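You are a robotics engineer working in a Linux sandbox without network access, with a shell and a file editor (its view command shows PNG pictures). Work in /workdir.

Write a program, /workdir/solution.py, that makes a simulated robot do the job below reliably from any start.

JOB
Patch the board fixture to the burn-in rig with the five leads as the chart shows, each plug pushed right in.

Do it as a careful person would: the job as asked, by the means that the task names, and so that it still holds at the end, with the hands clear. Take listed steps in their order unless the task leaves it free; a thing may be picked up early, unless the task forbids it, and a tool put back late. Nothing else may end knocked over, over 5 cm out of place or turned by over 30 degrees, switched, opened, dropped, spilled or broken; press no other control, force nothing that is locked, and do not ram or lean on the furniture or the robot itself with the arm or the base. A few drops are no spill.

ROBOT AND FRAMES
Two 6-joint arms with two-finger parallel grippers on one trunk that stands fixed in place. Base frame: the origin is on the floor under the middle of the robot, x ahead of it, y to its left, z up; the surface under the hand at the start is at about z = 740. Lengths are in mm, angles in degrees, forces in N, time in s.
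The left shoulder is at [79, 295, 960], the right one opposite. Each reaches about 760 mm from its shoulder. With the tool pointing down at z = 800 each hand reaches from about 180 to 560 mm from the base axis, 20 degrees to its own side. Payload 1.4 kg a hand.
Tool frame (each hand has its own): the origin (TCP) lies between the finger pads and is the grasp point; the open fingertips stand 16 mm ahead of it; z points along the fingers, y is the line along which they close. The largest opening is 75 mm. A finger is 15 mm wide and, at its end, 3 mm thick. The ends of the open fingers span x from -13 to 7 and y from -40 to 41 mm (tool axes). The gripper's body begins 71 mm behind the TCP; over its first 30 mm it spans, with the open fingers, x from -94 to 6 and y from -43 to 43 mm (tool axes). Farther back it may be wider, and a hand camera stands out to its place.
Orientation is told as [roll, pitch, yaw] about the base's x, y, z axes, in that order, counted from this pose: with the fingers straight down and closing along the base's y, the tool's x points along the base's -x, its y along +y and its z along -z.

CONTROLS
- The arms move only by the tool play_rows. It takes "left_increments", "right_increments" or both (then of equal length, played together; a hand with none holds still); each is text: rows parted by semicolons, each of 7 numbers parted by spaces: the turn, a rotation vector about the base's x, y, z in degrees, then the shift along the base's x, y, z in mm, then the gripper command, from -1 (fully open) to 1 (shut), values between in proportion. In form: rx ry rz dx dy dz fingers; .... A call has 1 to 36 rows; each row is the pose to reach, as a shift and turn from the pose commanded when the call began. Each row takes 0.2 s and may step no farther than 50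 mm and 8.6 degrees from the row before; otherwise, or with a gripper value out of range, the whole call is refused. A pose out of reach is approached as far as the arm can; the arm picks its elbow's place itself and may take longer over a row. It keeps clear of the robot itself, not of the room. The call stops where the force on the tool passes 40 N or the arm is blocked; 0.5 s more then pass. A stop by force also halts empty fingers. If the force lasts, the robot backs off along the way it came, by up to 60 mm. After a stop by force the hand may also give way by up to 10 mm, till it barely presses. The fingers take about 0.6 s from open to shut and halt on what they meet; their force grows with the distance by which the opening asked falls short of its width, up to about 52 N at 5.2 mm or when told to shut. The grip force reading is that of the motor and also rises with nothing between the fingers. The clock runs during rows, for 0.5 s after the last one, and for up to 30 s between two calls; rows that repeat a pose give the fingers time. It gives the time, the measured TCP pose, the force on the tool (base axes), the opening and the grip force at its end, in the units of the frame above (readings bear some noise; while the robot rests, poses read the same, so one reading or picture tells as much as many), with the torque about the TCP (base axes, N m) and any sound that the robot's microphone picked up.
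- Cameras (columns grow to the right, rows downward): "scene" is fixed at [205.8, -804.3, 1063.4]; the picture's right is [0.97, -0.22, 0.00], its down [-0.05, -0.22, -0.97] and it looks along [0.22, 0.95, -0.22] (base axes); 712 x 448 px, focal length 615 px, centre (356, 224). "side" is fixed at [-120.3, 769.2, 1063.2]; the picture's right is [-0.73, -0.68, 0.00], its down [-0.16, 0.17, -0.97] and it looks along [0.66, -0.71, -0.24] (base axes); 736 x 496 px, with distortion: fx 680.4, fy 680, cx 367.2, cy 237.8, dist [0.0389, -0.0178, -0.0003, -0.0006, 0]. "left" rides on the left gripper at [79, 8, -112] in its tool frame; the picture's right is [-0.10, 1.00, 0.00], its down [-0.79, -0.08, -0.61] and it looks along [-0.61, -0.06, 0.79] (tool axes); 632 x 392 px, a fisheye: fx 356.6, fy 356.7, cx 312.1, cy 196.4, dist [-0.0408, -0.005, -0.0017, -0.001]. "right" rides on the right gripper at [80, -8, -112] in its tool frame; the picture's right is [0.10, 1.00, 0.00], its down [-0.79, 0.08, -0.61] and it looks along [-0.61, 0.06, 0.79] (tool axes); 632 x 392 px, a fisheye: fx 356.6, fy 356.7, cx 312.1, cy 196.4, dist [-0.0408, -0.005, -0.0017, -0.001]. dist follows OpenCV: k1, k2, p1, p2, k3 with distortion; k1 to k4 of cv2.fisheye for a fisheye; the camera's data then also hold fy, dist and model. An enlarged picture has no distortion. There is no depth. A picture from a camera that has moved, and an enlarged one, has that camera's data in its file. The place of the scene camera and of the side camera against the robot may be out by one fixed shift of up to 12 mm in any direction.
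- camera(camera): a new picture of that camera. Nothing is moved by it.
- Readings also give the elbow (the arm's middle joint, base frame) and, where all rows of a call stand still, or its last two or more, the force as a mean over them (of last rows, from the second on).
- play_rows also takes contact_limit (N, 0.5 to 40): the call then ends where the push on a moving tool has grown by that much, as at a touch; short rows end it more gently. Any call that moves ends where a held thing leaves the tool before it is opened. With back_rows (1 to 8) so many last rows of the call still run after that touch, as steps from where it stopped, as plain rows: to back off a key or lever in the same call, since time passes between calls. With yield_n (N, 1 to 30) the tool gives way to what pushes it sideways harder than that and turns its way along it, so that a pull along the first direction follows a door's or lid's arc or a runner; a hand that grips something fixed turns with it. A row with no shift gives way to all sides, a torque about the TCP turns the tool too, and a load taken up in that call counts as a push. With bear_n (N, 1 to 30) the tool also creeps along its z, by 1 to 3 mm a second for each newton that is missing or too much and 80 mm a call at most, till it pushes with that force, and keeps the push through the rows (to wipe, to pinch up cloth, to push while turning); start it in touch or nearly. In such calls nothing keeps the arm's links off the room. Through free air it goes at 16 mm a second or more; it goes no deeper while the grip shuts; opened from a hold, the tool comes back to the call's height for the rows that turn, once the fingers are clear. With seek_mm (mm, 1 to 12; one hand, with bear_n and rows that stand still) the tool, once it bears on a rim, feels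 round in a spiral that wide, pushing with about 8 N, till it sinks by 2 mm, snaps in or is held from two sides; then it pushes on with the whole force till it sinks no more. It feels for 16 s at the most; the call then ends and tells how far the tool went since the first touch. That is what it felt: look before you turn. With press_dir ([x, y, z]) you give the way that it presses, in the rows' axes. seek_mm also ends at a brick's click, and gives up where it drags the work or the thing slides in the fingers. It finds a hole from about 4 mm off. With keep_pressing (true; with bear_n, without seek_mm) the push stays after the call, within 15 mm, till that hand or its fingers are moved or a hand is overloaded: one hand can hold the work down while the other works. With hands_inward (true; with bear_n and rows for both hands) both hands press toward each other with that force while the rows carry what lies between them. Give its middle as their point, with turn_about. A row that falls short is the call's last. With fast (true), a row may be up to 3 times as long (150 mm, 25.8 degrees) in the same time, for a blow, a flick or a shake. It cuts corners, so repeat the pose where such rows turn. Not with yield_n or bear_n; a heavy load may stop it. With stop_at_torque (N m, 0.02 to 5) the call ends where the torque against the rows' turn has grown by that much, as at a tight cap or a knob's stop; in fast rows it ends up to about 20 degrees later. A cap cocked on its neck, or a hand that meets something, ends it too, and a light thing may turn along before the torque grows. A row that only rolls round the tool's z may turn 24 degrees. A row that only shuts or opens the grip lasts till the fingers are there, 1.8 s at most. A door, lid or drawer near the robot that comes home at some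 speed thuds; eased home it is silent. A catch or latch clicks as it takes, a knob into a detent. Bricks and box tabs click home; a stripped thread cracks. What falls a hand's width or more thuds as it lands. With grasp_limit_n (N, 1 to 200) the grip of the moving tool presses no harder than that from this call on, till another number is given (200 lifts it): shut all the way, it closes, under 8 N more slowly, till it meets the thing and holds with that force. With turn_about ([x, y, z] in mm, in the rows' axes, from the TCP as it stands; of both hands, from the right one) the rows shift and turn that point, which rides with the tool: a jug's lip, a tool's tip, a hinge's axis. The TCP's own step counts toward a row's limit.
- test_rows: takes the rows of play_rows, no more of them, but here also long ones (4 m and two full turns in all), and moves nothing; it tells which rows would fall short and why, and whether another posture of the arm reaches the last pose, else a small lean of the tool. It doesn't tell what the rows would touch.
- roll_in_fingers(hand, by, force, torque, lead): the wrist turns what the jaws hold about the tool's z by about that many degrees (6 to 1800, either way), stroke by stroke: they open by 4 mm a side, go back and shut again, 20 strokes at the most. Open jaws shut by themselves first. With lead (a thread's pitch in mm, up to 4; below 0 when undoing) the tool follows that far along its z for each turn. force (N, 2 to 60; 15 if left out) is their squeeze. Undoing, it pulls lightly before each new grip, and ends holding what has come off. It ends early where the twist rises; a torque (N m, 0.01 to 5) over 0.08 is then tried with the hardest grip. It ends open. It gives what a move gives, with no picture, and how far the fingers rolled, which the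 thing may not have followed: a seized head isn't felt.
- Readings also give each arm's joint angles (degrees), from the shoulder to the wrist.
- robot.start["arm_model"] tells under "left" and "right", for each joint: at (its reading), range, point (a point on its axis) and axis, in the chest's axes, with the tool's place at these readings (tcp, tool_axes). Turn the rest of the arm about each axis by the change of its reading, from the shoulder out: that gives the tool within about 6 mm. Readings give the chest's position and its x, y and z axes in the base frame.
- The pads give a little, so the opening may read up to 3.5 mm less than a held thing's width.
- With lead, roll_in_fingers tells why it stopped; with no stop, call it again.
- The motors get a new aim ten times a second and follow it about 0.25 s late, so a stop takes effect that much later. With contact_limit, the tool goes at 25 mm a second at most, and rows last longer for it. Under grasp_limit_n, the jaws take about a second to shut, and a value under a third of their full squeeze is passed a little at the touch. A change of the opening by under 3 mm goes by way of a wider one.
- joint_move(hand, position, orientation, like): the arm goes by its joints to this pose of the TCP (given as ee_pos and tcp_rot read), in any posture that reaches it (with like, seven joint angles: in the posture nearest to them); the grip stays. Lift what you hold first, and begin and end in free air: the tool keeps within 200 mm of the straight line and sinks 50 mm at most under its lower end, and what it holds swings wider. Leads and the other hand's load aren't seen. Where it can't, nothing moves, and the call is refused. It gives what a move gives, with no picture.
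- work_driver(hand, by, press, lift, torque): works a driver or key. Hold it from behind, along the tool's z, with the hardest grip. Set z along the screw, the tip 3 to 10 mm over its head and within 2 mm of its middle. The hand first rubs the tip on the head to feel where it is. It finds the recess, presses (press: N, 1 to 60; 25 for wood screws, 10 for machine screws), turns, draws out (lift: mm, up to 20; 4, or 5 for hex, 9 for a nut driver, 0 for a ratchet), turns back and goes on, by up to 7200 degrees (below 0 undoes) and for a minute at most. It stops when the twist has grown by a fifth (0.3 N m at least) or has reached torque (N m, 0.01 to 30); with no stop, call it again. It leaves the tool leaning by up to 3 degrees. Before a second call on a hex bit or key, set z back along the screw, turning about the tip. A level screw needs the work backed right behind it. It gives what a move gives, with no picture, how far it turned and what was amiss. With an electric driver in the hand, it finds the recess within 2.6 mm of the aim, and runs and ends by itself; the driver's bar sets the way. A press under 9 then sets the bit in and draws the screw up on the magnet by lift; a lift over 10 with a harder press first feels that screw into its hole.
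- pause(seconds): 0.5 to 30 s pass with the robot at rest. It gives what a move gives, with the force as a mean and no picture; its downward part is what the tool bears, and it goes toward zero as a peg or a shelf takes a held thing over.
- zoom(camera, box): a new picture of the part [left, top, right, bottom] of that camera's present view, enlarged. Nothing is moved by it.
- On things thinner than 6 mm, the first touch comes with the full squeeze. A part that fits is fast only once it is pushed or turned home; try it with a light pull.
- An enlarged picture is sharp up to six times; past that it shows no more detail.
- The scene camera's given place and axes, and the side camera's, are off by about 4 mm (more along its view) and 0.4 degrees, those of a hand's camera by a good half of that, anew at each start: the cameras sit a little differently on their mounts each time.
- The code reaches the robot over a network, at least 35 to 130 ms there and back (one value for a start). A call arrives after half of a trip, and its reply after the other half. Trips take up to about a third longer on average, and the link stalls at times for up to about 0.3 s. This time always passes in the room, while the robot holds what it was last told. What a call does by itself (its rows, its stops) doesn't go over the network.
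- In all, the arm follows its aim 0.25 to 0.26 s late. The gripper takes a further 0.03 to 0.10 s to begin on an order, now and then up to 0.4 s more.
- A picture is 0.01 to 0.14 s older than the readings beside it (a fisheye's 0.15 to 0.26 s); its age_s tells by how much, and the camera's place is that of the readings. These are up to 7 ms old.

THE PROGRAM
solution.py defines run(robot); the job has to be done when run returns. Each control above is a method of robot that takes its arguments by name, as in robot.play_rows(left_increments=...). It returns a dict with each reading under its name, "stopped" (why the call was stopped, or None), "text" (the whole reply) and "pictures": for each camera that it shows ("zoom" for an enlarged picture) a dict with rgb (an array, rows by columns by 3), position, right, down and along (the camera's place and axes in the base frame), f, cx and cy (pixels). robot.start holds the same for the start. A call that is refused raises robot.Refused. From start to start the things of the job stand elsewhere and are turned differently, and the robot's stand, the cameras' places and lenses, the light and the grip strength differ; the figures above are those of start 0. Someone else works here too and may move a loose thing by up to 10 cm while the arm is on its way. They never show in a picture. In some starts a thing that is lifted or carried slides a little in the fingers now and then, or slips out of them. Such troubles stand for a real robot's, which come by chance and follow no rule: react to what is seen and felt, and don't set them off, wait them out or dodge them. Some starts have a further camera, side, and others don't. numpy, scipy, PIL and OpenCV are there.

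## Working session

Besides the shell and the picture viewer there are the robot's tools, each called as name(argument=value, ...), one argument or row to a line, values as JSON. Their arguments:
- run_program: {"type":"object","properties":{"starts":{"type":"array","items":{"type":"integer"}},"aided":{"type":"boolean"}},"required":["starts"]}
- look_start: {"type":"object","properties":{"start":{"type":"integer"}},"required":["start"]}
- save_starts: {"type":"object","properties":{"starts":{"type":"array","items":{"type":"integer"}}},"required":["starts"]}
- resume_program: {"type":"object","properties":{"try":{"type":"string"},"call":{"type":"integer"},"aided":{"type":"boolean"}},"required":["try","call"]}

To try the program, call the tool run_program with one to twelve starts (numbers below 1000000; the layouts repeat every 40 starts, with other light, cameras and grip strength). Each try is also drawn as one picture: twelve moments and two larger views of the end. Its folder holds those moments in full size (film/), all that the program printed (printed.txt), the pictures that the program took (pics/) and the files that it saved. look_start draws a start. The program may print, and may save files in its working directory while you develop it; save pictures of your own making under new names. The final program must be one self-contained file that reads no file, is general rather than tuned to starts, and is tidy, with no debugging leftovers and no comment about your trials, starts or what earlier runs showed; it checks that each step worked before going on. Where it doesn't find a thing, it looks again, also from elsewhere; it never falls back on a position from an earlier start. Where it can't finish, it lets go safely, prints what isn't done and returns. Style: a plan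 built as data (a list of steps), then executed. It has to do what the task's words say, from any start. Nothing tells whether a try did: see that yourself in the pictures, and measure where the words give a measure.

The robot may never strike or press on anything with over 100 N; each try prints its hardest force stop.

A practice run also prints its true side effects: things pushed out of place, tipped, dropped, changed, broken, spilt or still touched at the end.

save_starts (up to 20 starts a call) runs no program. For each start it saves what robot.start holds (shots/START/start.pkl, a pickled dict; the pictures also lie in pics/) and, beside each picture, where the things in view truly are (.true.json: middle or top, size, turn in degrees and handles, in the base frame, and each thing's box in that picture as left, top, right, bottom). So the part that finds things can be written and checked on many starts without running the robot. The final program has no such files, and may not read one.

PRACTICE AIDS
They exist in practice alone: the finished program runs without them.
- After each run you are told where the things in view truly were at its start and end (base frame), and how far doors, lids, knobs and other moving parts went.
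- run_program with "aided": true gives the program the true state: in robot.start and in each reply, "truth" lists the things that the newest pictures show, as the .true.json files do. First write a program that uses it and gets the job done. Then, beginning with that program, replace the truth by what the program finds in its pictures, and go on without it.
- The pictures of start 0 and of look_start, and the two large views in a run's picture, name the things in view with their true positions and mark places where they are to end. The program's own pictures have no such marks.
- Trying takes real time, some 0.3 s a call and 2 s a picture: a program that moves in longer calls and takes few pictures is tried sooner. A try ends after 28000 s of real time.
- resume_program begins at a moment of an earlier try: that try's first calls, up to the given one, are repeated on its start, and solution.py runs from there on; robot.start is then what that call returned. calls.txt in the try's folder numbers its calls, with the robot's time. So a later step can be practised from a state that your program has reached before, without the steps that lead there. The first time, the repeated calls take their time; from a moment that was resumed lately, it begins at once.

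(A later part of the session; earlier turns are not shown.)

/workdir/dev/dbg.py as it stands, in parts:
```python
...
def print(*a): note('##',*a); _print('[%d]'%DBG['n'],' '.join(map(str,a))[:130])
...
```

run_program(
  starts=[133,136,138,140,141,144,145,146,147,149,158,159],
)

```text
start 133: the program ran to its end; ended at 1120 s after 431 calls; force stops 0; side effects: none; picture: runs/070_start133/film.png
truly, at the start (base frame, mm): red lead middle [499.0, -251.0, 743.0]; red plug middle [472.0, -151.0, 746.0], turned -12.0 degrees; red plug middle [433.0, -172.0, 746.0], turned -4.0 degrees; black lead middle [532.0, 342.0, 743.0]; black plug middle [577.0, 248.0, 746.0], turned -80.0 degrees; black plug middle [534.0, 238.0, 746.0], turned -71.0 degrees; yellow lead middle [266.0, 317.0, 743.0]; yellow plug middle [322.0, 230.0, 746.0], turned -46.0 degrees; yellow plug middle [281.0, 215.0, 746.0], turned -113.0 degrees; blue lead middle [438.0, 302.0, 743.0]; blue plug middle [479.0, 207.0, 746.0], turned -72.0 degrees; blue plug middle [436.0, 199.0, 746.0], turned -106.0 degrees; white lead middle [572.0, -304.0, 743.0]; white plug middle [599.0, -203.0, 746.0], turned -62.0 degrees; white plug middle [555.0, -201.0, 746.0], turned -58.0 degrees
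truly, at the end (base frame, mm): red lead middle [525.0, 63.0, 844.0]; red plug middle [555.0, 128.0, 808.0], turned 46.0 degrees; red plug middle [453.0, 100.0, 784.0], turned 21.0 degrees; black lead middle [504.0, 7.0, 881.0]; black plug middle [555.0, 56.0, 808.0], turned 134.0 degrees; black plug middle [453.0, 20.0, 784.0], turned -159.0 degrees; yellow lead middle [493.0, -28.0, 839.0]; yellow plug middle [555.0, -16.0, 808.0], turned 135.0 degrees; yellow plug middle [453.0, 60.0, 784.0], turned -112.0 degrees; blue lead middle [508.0, -40.0, 884.0]; blue plug middle [555.0, 20.0, 808.0], turned 135.0 degrees; blue plug middle [453.0, -60.0, 784.0], turned -159.0 degrees; white lead middle [509.0, -100.0, 815.0]; white plug middle [555.0, -88.0, 808.0], turned 44.0 degrees; white plug middle [453.0, -20.0, 784.0], turned 20.0 degrees
All leads are patched as the chart shows.

start 136: the program ran to its end; ended at 1116 s after 434 calls; force stops 0; side effects: none; picture: runs/070_start136/film.png
truly, at the start (base frame, mm): red lead middle [437.0, -312.0, 743.0]; red plug middle [419.0, -210.0, 746.0], turned -17.0 degrees; red plug middle [378.0, -227.0, 746.0], turned -9.0 degrees; black lead middle [519.0, 331.0, 743.0]; black plug middle [575.0, 244.0, 746.0], turned -73.0 degrees; black plug middle [534.0, 228.0, 746.0], turned -64.0 degrees; yellow lead middle [351.0, 294.0, 743.0]; yellow plug middle [336.0, 191.0, 746.0], turned -86.0 degrees; yellow plug middle [295.0, 207.0, 746.0], turned -114.0 degrees; blue lead middle [440.0, 343.0, 743.0]; blue plug middle [482.0, 248.0, 746.0], turned -72.0 degrees; blue plug middle [438.0, 239.0, 746.0], turned -105.0 degrees; white lead middle [521.0, -309.0, 743.0]; white plug middle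 [548.0, -209.0, 746.0], turned -62.0 degrees; white plug middle [504.0, -207.0, 746.0], turned -58.0 degrees
truly, at the end (base frame, mm): red lead middle [477.0, 63.0, 843.0]; red plug middle [505.0, 128.0, 808.0], turned 44.0 degrees; red plug middle [403.0, 100.0, 784.0], turned 22.0 degrees; black lead middle [457.0, 4.0, 879.0]; black plug middle [505.0, 56.0, 808.0], turned 135.0 degrees; black plug middle [403.0, 20.0, 784.0], turned -158.0 degrees; yellow lead middle [450.0, -27.0, 838.0]; yellow plug middle [403.0, 60.0, 784.0], turned -159.0 degrees; yellow plug middle [505.0, -16.0, 808.0], turned 134.0 degrees; blue lead middle [455.0, -35.0, 886.0]; blue plug middle [505.0, 20.0, 808.0], turned 135.0 degrees; blue plug middle [403.0, -60.0, 784.0], turned -159.0 degrees; white lead middle [460.0, -100.0, 815.0]; white plug middle [505.0, -88.0, 808.0], turned 44.0 degrees; white plug middle [403.0, -20.0, 784.0], turned 21.0 degrees
All leads are patched as the chart shows.

start 138: the program ran to its end; ended at 1248 s after 478 calls; force stops 0; side effects: none; picture: runs/070_start138/film.png
truly, at the start (base frame, mm): red lead middle [418.0, -298.0, 743.0]; red plug middle [401.0, -195.0, 746.0], turned -18.0 degrees; red plug middle [360.0, -212.0, 746.0], turned -10.0 degrees; black lead middle [597.0, 355.0, 743.0]; black plug middle [587.0, 251.0, 746.0], turned -111.0 degrees; black plug middle [545.0, 265.0, 746.0], turned -102.0 degrees; yellow lead middle [317.0, 370.0, 743.0]; yellow plug middle [368.0, 280.0, 746.0], turned -48.0 degrees; yellow plug middle [326.0, 267.0, 746.0], turned -76.0 degrees; blue lead middle [402.0, 344.0, 743.0]; blue plug middle [468.0, 264.0, 746.0], turned -56.0 degrees; blue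 plug middle [428.0, 244.0, 746.0], turned -90.0 degrees; white lead middle [494.0, -273.0, 743.0]; white plug middle [516.0, -172.0, 746.0], turned -59.0 degrees; white plug middle [472.0, -172.0, 746.0], turned -55.0 degrees
truly, at the end (base frame, mm): red lead middle [474.0, 64.0, 851.0]; red plug middle [505.0, 128.0, 808.0], turned 44.0 degrees; red plug middle [403.0, 100.0, 784.0], turned 20.0 degrees; black lead middle [451.0, 12.0, 882.0]; black plug middle [505.0, 56.0, 808.0], turned 135.0 degrees; black plug middle [403.0, 20.0, 784.0], turned -138.0 degrees; yellow lead middle [444.0, -9.0, 873.0]; yellow plug middle [505.0, -16.0, 808.0], turned 134.0 degrees; yellow plug middle [403.0, 60.0, 784.0], turned -134.0 degrees; blue lead middle [458.0, -38.0, 885.0]; blue plug middle [505.0, 20.0, 808.0], turned 135.0 degrees; blue plug middle [403.0, -60.0, 784.0], turned -160.0 degrees; white lead middle [458.0, -101.0, 817.0]; white plug middle [505.0, -88.0, 808.0], turned 45.0 degrees; white plug middle [403.0, -20.0, 784.0], turned 21.0 degrees
Shape the red lead into an arch: the left hand lost its plug
All leads are patched as the chart shows.

start 140: the program ran to its end; ended at 1295 s after 505 calls; force stops 0; side effects: none; picture: runs/070_start140/film.png
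truly, at the start (base frame, mm): red lead middle [409.0, -331.0, 743.0]; red plug middle [424.0, -228.0, 746.0], turned -35.0 degrees; red plug middle [380.0, -231.0, 746.0], turned -28.0 degrees; black lead middle [560.0, 376.0, 743.0]; black plug middle [560.0, 273.0, 746.0], turned -106.0 degrees; black plug middle [517.0, 282.0, 746.0], turned -97.0 degrees; yellow lead middle [290.0, 304.0, 743.0]; yellow plug middle [272.0, 203.0, 746.0], turned -88.0 degrees; yellow plug middle [231.0, 219.0, 746.0], turned -116.0 degrees; blue lead middle [385.0, 369.0, 743.0]; blue plug middle [413.0, 269.0, 746.0], turned -80.0 degrees; blue plug middle [369.0, 267.0, 746.0], turned -114.0 degrees; white lead middle [557.0, -318.0, 743.0]; white plug middle [558.0, -215.0, 746.0], turned -47.0 degrees; white plug middle [515.0, -224.0, 746.0], turned -43.0 degrees
truly, at the end (base frame, mm): red lead middle [466.0, 58.0, 856.0]; red plug middle [505.0, 128.0, 808.0], turned 45.0 degrees; red plug middle [403.0, 100.0, 784.0], turned -67.0 degrees; black lead middle [460.0, 6.0, 884.0]; black plug middle [403.0, 20.0, 784.0], turned -159.0 degrees; black plug middle [505.0, 56.0, 808.0], turned 137.0 degrees; yellow lead middle [455.0, -24.0, 820.0]; yellow plug middle [403.0, 60.0, 784.0], turned -160.0 degrees; yellow plug middle [505.0, -16.0, 808.0], turned 134.0 degrees; blue lead middle [461.0, -22.0, 882.0]; blue plug middle [505.0, 20.0, 808.0], turned 135.0 degrees; blue plug middle [403.0, -60.0, 784.0], turned -159.0 degrees; white lead middle [449.0, -104.0, 818.0]; white plug middle [505.0, -88.0, 808.0], turned 45.0 degrees; white plug middle [403.0, -20.0, 784.0], turned -70.0 degrees
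Shape the white lead into an arch: the left hand lost its plug
Shape the white lead into an arch: the right hand lost its plug
Plug the red lead into the rig: the right hand lost its plug
All leads are patched as the chart shows.

start 141: the program ran to its end; ended at 1257 s after 492 calls; force stops 0; side effects: none; picture: runs/070_start141/film.png
truly, at the start (base frame, mm): red lead middle [446.0, -375.0, 743.0]; red plug middle [466.0, -273.0, 746.0], turned -38.0 degrees; red plug middle [422.0, -274.0, 746.0], turned -31.0 degrees; black lead middle [567.0, 278.0, 743.0]; black plug middle [601.0, 183.0, 746.0], turned -63.0 degrees; black plug middle [558.0, 173.0, 746.0], turned 39.0 degrees; yellow lead middle [361.0, 310.0, 743.0]; yellow plug middle [365.0, 207.0, 746.0], turned -76.0 degrees; yellow plug middle [321.0, 215.0, 746.0], turned -104.0 degrees; blue lead middle [536.0, 321.0, 744.0]; blue plug middle [518.0, 219.0, 746.0], turned -113.0 degrees; blue plug middle [477.0, 236.0, 746.0], turned 156.0 degrees; white lead middle [604.0, -370.0, 743.0]; white plug middle [576.0, -271.0, 746.0], turned -31.0 degrees; white plug middle [537.0, -291.0, 746.0], turned -27.0 degrees
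truly, at the end (base frame, mm): red lead middle [516.0, 116.0, 830.0]; red plug middle [453.0, 50.0, 784.0], turned -21.0 degrees; red plug middle [555.0, 78.0, 808.0], turned 46.0 degrees; black lead middle [512.0, 39.0, 822.0]; black plug middle [555.0, 6.0, 808.0], turned 136.0 degrees; black plug middle [453.0, -30.0, 784.0], turned 160.0 degrees; yellow lead middle [534.0, 16.0, 854.0]; yellow plug middle [555.0, -66.0, 808.0], turned 133.0 degrees; yellow plug middle [453.0, 10.0, 784.0], turned 158.0 degrees; blue lead middle [496.0, -22.0, 837.0]; blue plug middle [555.0, -30.0, 808.0], turned 136.0 degrees; blue plug middle [453.0, -110.0, 784.0], turned 159.0 degrees; white lead middle [538.0, -61.0, 856.0]; white plug middle [453.0, -70.0, 784.0], turned -22.0 degrees; white plug middle [555.0, -138.0, 808.0], turned 45.0 degrees
All leads are patched as the chart shows.

start 144: the program ran to its end; ended at 1173 s after 437 calls; force stops 0; side effects: none; picture: runs/070_start144/film.png
truly, at the start (base frame, mm): red lead middle [352.0, -330.0, 743.0]; red plug middle [405.0, -241.0, 746.0], turned -58.0 degrees; red plug middle [363.0, -227.0, 746.0], turned -50.0 degrees; black lead middle [544.0, 333.0, 743.0]; black plug middle [587.0, 239.0, 746.0], turned -81.0 degrees; black plug middle [544.0, 229.0, 746.0], turned -72.0 degrees; yellow lead middle [352.0, 288.0, 743.0]; yellow plug middle [323.0, 188.0, 746.0], turned -94.0 degrees; yellow plug middle [284.0, 209.0, 746.0], turned -122.0 degrees; blue lead middle [424.0, 362.0, 743.0]; blue plug middle [476.0, 272.0, 746.0], turned -66.0 degrees; blue plug middle [434.0, 259.0, 746.0], turned -99.0 degrees; white lead middle [579.0, -333.0, 743.0]; white plug middle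 [570.0, -230.0, 746.0], turned -41.0 degrees; white plug middle [528.0, -243.0, 746.0], turned -37.0 degrees
truly, at the end (base frame, mm): red lead middle [477.0, 63.0, 842.0]; red plug middle [505.0, 128.0, 808.0], turned 44.0 degrees; red plug middle [403.0, 100.0, 784.0], turned 21.0 degrees; black lead middle [456.0, 5.0, 879.0]; black plug middle [505.0, 56.0, 808.0], turned 136.0 degrees; black plug middle [403.0, 20.0, 784.0], turned -158.0 degrees; yellow lead middle [451.0, -27.0, 838.0]; yellow plug middle [403.0, 60.0, 784.0], turned -158.0 degrees; yellow plug middle [505.0, -16.0, 808.0], turned 134.0 degrees; blue lead middle [458.0, -38.0, 885.0]; blue plug middle [505.0, 20.0, 808.0], turned 135.0 degrees; blue plug middle [403.0, -60.0, 784.0], turned -159.0 degrees; white lead middle [459.0, -100.0, 815.0]; white plug middle [505.0, -88.0, 808.0], turned 43.0 degrees; white plug middle [403.0, -20.0, 784.0], turned 20.0 degrees
All leads are patched as the chart shows.

start 145: the program ran to its end; ended at 1611 s after 576 calls; force stops 0; side effects: none; picture: runs/070_start145/film.png
truly, at the start (base frame, mm): red lead middle [456.0, -208.0, 743.0]; red plug middle [414.0, -114.0, 746.0], turned -3.0 degrees; red plug middle [378.0, -140.0, 746.0], turned 5.0 degrees; black lead middle [559.0, 388.0, 743.0]; black plug middle [619.0, 303.0, 746.0], turned -71.0 degrees; black plug middle [578.0, 286.0, 746.0], turned -61.0 degrees; yellow lead middle [375.0, 329.0, 744.0]; yellow plug middle [351.0, 227.0, 746.0], turned 168.0 degrees; yellow plug middle [313.0, 248.0, 746.0], turned 149.0 degrees; blue lead middle [446.0, 373.0, 745.0]; blue plug middle [508.0, 284.0, 746.0], turned 32.0 degrees; blue plug middle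 [466.0, 280.0, 746.0], turned 59.0 degrees; white lead middle [532.0, -290.0, 743.0]; white plug middle [570.0, -194.0, 746.0], turned -68.0 degrees; white plug middle [526.0, -187.0, 746.0], turned -64.0 degrees
truly, at the end (base frame, mm): red lead middle [524.0, 111.0, 843.0]; red plug middle [555.0, 178.0, 808.0], turned 44.0 degrees; red plug middle [453.0, 150.0, 784.0], turned 20.0 degrees; black lead middle [528.0, 47.0, 867.0]; black plug middle [453.0, 70.0, 784.0], turned -159.0 degrees; black plug middle [555.0, 106.0, 808.0], turned 135.0 degrees; yellow lead middle [507.0, 26.0, 818.0]; yellow plug middle [453.0, 110.0, 784.0], turned -166.0 degrees; yellow plug middle [555.0, 34.0, 808.0], turned -179.0 degrees; blue lead middle [482.0, 16.0, 872.0]; blue plug middle [453.0, -10.0, 784.0], turned 20.0 degrees; blue plug middle [555.0, 70.0, 808.0], turned -47.0 degrees; white lead middle [509.0, -50.0, 816.0]; white plug middle [555.0, -38.0, 808.0], turned 44.0 degrees; white plug middle [453.0, 30.0, 784.0], turned 21.0 degrees
Plug the yellow lead into the rig: the plug did not go in
Take the plugs of the yellow lead in both hands: the left hand lost its plug
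All leads are patched as the chart shows.

start 146: the program ran to its end; ended at 1534 s after 578 calls; force stops 0; side effects: none; picture: runs/070_start146/film.png
truly, at the start (base frame, mm): red lead middle [292.0, -139.0, 743.0]; red plug middle [345.0, -50.0, 746.0], turned -58.0 degrees; red plug middle [303.0, -36.0, 746.0], turned -50.0 degrees; black lead middle [576.0, 422.0, 743.0]; black plug middle [615.0, 326.0, 746.0], turned -84.0 degrees; black plug middle [572.0, 318.0, 746.0], turned -74.0 degrees; yellow lead middle [410.0, 396.0, 743.0]; yellow plug middle [379.0, 298.0, 746.0], turned -68.0 degrees; yellow plug middle [340.0, 318.0, 746.0], turned 79.0 degrees; blue lead middle [486.0, 443.0, 744.0]; blue plug middle [470.0, 340.0, 746.0], turned -41.0 degrees; blue plug middle [428.0, 358.0, 746.0], turned -110.0 degrees; white lead middle [397.0, -161.0, 743.0]; white plug middle [456.0, -75.0, 746.0], turned -81.0 degrees; white plug middle [415.0, -59.0, 746.0], turned -77.0 degrees
truly, at the end (base frame, mm): red lead middle [528.0, 163.0, 841.0]; red plug middle [555.0, 228.0, 808.0], turned 45.0 degrees; red plug middle [453.0, 200.0, 784.0], turned 22.0 degrees; black lead middle [531.0, 94.0, 862.0]; black plug middle [453.0, 120.0, 784.0], turned -158.0 degrees; black plug middle [555.0, 156.0, 808.0], turned 134.0 degrees; yellow lead middle [506.0, 75.0, 823.0]; yellow plug middle [453.0, 160.0, 784.0], turned -158.0 degrees; yellow plug middle [555.0, 84.0, 808.0], turned 134.0 degrees; blue lead middle [522.0, 45.0, 872.0]; blue plug middle [555.0, 120.0, 808.0], turned 134.0 degrees; blue plug middle [453.0, 40.0, 784.0], turned -127.0 degrees; white lead middle [499.0, 37.0, 807.0]; white plug middle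 [453.0, 80.0, 784.0], turned 22.0 degrees; white plug middle [555.0, 12.0, 808.0], turned 78.0 degrees
All leads are patched as the chart shows.

start 147: the program ran to its end; ended at 1098 s after 437 calls; force stops 0; side effects: none; picture: runs/070_start147/film.png
truly, at the start (base frame, mm): red lead middle [325.0, -283.0, 743.0]; red plug middle [385.0, -198.0, 746.0], turned -62.0 degrees; red plug middle [344.0, -181.0, 746.0], turned -55.0 degrees; black lead middle [543.0, 385.0, 743.0]; black plug middle [597.0, 297.0, 746.0], turned -74.0 degrees; black plug middle [556.0, 282.0, 746.0], turned -65.0 degrees; yellow lead middle [276.0, 337.0, 743.0]; yellow plug middle [288.0, 234.0, 746.0], turned -71.0 degrees; yellow plug middle [244.0, 238.0, 746.0], turned -99.0 degrees; blue lead middle [457.0, 330.0, 743.0]; blue plug middle [419.0, 234.0, 746.0], turned -117.0 degrees; blue plug middle [382.0, 258.0, 746.0], turned -151.0 degrees; white lead middle [455.0, -220.0, 743.0]; white plug middle [490.0, -122.0, 746.0], turned -66.0 degrees; white plug middle [446.0, -117.0, 746.0], turned -62.0 degrees
truly, at the end (base frame, mm): red lead middle [476.0, 112.0, 841.0]; red plug middle [505.0, 178.0, 808.0], turned 44.0 degrees; red plug middle [403.0, 150.0, 784.0], turned 21.0 degrees; black lead middle [456.0, 54.0, 880.0]; black plug middle [505.0, 106.0, 808.0], turned 134.0 degrees; black plug middle [403.0, 70.0, 784.0], turned -158.0 degrees; yellow lead middle [452.0, 23.0, 836.0]; yellow plug middle [403.0, 110.0, 784.0], turned -158.0 degrees; yellow plug middle [505.0, 34.0, 808.0], turned 134.0 degrees; blue lead middle [490.0, -12.0, 850.0]; blue plug middle [403.0, -10.0, 784.0], turned -159.0 degrees; blue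 plug middle [505.0, 70.0, 808.0], turned 135.0 degrees; white lead middle [459.0, -50.0, 814.0]; white plug middle [505.0, -38.0, 808.0], turned 44.0 degrees; white plug middle [403.0, 30.0, 784.0], turned 21.0 degrees
All leads are patched as the chart shows.

start 149: the program ran to its end; ended at 1157 s after 456 calls; force stops 0; side effects: none; picture: runs/070_start149/film.png
truly, at the start (base frame, mm): red lead middle [413.0, -291.0, 743.0]; red plug middle [461.0, -200.0, 746.0], turned -55.0 degrees; red plug middle [419.0, -188.0, 746.0], turned -47.0 degrees; black lead middle [584.0, 374.0, 743.0]; black plug middle [609.0, 273.0, 746.0], turned -92.0 degrees; black plug middle [565.0, 272.0, 746.0], turned -83.0 degrees; yellow lead middle [327.0, 370.0, 743.0]; yellow plug middle [354.0, 270.0, 746.0], turned -62.0 degrees; yellow plug middle [310.0, 268.0, 746.0], turned -91.0 degrees; blue lead middle [474.0, 425.0, 743.0]; blue plug middle [490.0, 322.0, 746.0], turned -87.0 degrees; blue plug middle [446.0, 325.0, 746.0], turned -120.0 degrees; white lead middle [546.0, -282.0, 743.0]; white plug middle [597.0, -191.0, 746.0], turned -76.0 degrees; white plug middle [555.0, -178.0, 746.0], turned -72.0 degrees
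truly, at the end (base frame, mm): red lead middle [526.0, 113.0, 841.0]; red plug middle [555.0, 178.0, 808.0], turned 45.0 degrees; red plug middle [453.0, 150.0, 784.0], turned 22.0 degrees; black lead middle [535.0, 41.0, 847.0]; black plug middle [453.0, 70.0, 784.0], turned -159.0 degrees; black plug middle [555.0, 106.0, 808.0], turned 136.0 degrees; yellow lead middle [492.0, 43.0, 873.0]; yellow plug middle [555.0, 34.0, 808.0], turned 134.0 degrees; yellow plug middle [453.0, 110.0, 784.0], turned -124.0 degrees; blue lead middle [541.0, -11.0, 849.0]; blue plug middle [453.0, -10.0, 784.0], turned -160.0 degrees; blue plug middle [555.0, 70.0, 808.0], turned 135.0 degrees; white lead middle [510.0, -49.0, 815.0]; white plug middle [555.0, -38.0, 808.0], turned 45.0 degrees; white plug middle [453.0, 30.0, 784.0], turned 21.0 degrees
All leads are patched as the chart shows.

start 158: the program ran to its end; ended at 1301 s after 494 calls; force stops 0; side effects: none; picture: runs/070_start158/film.png
truly, at the start (base frame, mm): red lead middle [385.0, -384.0, 743.0]; red plug middle [376.0, -280.0, 746.0], turned -22.0 degrees; red plug middle [334.0, -293.0, 746.0], turned -15.0 degrees; black lead middle [533.0, 319.0, 743.0]; black plug middle [568.0, 222.0, 746.0], turned -86.0 degrees; black plug middle [524.0, 216.0, 746.0], turned -77.0 degrees; yellow lead middle [347.0, 357.0, 743.0]; yellow plug middle [380.0, 259.0, 746.0], turned -59.0 degrees; yellow plug middle [336.0, 254.0, 746.0], turned -88.0 degrees; blue lead middle [421.0, 290.0, 743.0]; blue plug middle [435.0, 188.0, 746.0], turned -87.0 degrees; blue plug middle [392.0, 191.0, 746.0], turned -121.0 degrees; white lead middle [590.0, -356.0, 743.0]; white plug middle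 [570.0, -255.0, 746.0], turned -36.0 degrees; white plug middle [530.0, -272.0, 746.0], turned -32.0 degrees
truly, at the end (base frame, mm): red lead middle [468.0, 115.0, 824.0]; red plug middle [403.0, 50.0, 784.0], turned -21.0 degrees; red plug middle [505.0, 78.0, 808.0], turned 46.0 degrees; black lead middle [462.0, 38.0, 823.0]; black plug middle [505.0, 6.0, 808.0], turned 136.0 degrees; black plug middle [403.0, -30.0, 784.0], turned 160.0 degrees; yellow lead middle [484.0, 13.0, 858.0]; yellow plug middle [505.0, -66.0, 808.0], turned 137.0 degrees; yellow plug middle [403.0, 10.0, 784.0], turned 159.0 degrees; blue lead middle [444.0, -16.0, 836.0]; blue plug middle [505.0, -30.0, 808.0], turned 136.0 degrees; blue plug middle [403.0, -110.0, 784.0], turned -111.0 degrees; white lead middle [461.0, -80.0, 883.0]; white plug middle [505.0, -138.0, 808.0], turned 45.0 degrees; white plug middle [403.0, -70.0, 784.0], turned -21.0 degrees
Plug the blue lead into the rig: the left hand lost its plug
All leads are patched as the chart shows.

start 159: the program ran to its end; ended at 3563 s after 1196 calls; force stops 0; side effects: none; picture: runs/070_start159/film.png
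truly, at the start (base frame, mm): red lead middle [340.0, -151.0, 744.0]; red plug middle [347.0, -49.0, 746.0], turned -80.0 degrees; red plug middle [305.0, -52.0, 746.0], turned 176.0 degrees; black lead middle [499.0, 421.0, 744.0]; black plug middle [578.0, 350.0, 746.0], turned 57.0 degrees; black plug middle [541.0, 328.0, 746.0], turned -20.0 degrees; yellow lead middle [375.0, 471.0, 743.0]; yellow plug middle [410.0, 374.0, 746.0], turned -44.0 degrees; yellow plug middle [366.0, 368.0, 746.0], turned -165.0 degrees; blue lead middle [446.0, 387.0, 744.0]; blue plug middle [480.0, 291.0, 746.0], turned -126.0 degrees; blue plug middle [437.0, 283.0, 746.0], turned 175.0 degrees; white lead middle [358.0, -148.0, 744.0]; white plug middle [434.0, -79.0, 746.0], turned -120.0 degrees; white plug middle [399.0, -53.0, 746.0], turned 72.0 degrees
truly, at the end (base frame, mm): red lead middle [513.0, 160.0, 845.0]; red plug middle [453.0, 200.0, 784.0], turned -159.0 degrees; red plug middle [555.0, 228.0, 808.0], turned 45.0 degrees; black lead middle [500.0, 114.0, 882.0]; black plug middle [555.0, 156.0, 808.0], turned 133.0 degrees; black plug middle [453.0, 120.0, 784.0], turned -132.0 degrees; yellow lead middle [491.0, 76.0, 853.0]; yellow plug middle [555.0, 84.0, 808.0], turned 131.0 degrees; yellow plug middle [453.0, 160.0, 784.0], turned -162.0 degrees; blue lead middle [512.0, 55.0, 882.0]; blue plug middle [555.0, 120.0, 808.0], turned 134.0 degrees; blue plug middle [453.0, 40.0, 784.0], turned -128.0 degrees; white lead middle [506.0, 5.0, 804.0]; white plug middle [555.0, 12.0, 808.0], turned -132.0 degrees; white plug middle [453.0, 80.0, 784.0], turned 21.0 degrees
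Pick up the white lead: the fingers missed the plug
Take the plugs of the white lead in both hands: the plug is not where it should be
Take the plugs of the white lead in both hands: the fingers missed the plug
Take the plugs of the white lead in both hands: the red lead came up with it
Plug the white lead into the fixture: the plug did not go in
Plug the white lead into the fixture: the plug did not go in
Plug the red lead into the fixture: the plug did not go in
Plug the red lead into the fixture: the plug did not go in
All leads are patched as the chart shows.
```

View /workdir/runs/070_start159/film.png

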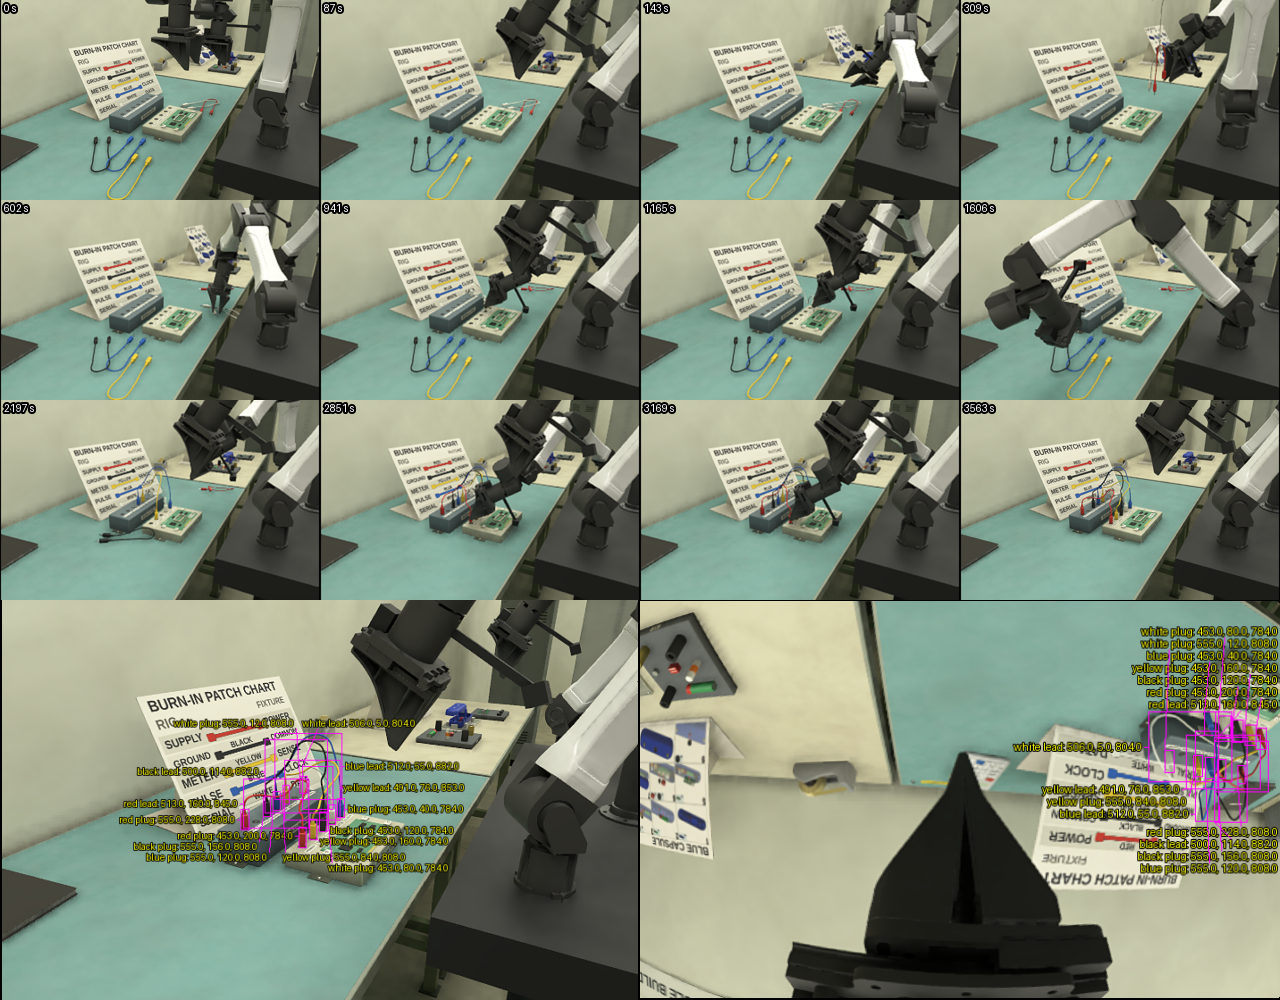

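```bash
cd /workdir; cmp solution.py runs/070_start159/solution.py && cmp solution.py dev/final_070.py && echo same; wc -l solution.py; grep -nE "dbg|pickle|truth|imwrite|\bopen\(|start [0-9]|trial" solution.py; grep -c "print(" solution.py; grep -h "lost its plug" runs/070*/printed.txt | wc -l; grep -l "lost its plug" runs/070*/printed.txt; grep -h "did not go in" runs/070*/printed.txt | wc -l
```

```text
same
1896 solution.py
3
6
runs/070_start138/printed.txt
runs/070_start140/printed.txt
runs/070_start145/printed.txt
runs/070_start158/printed.txt
5
```

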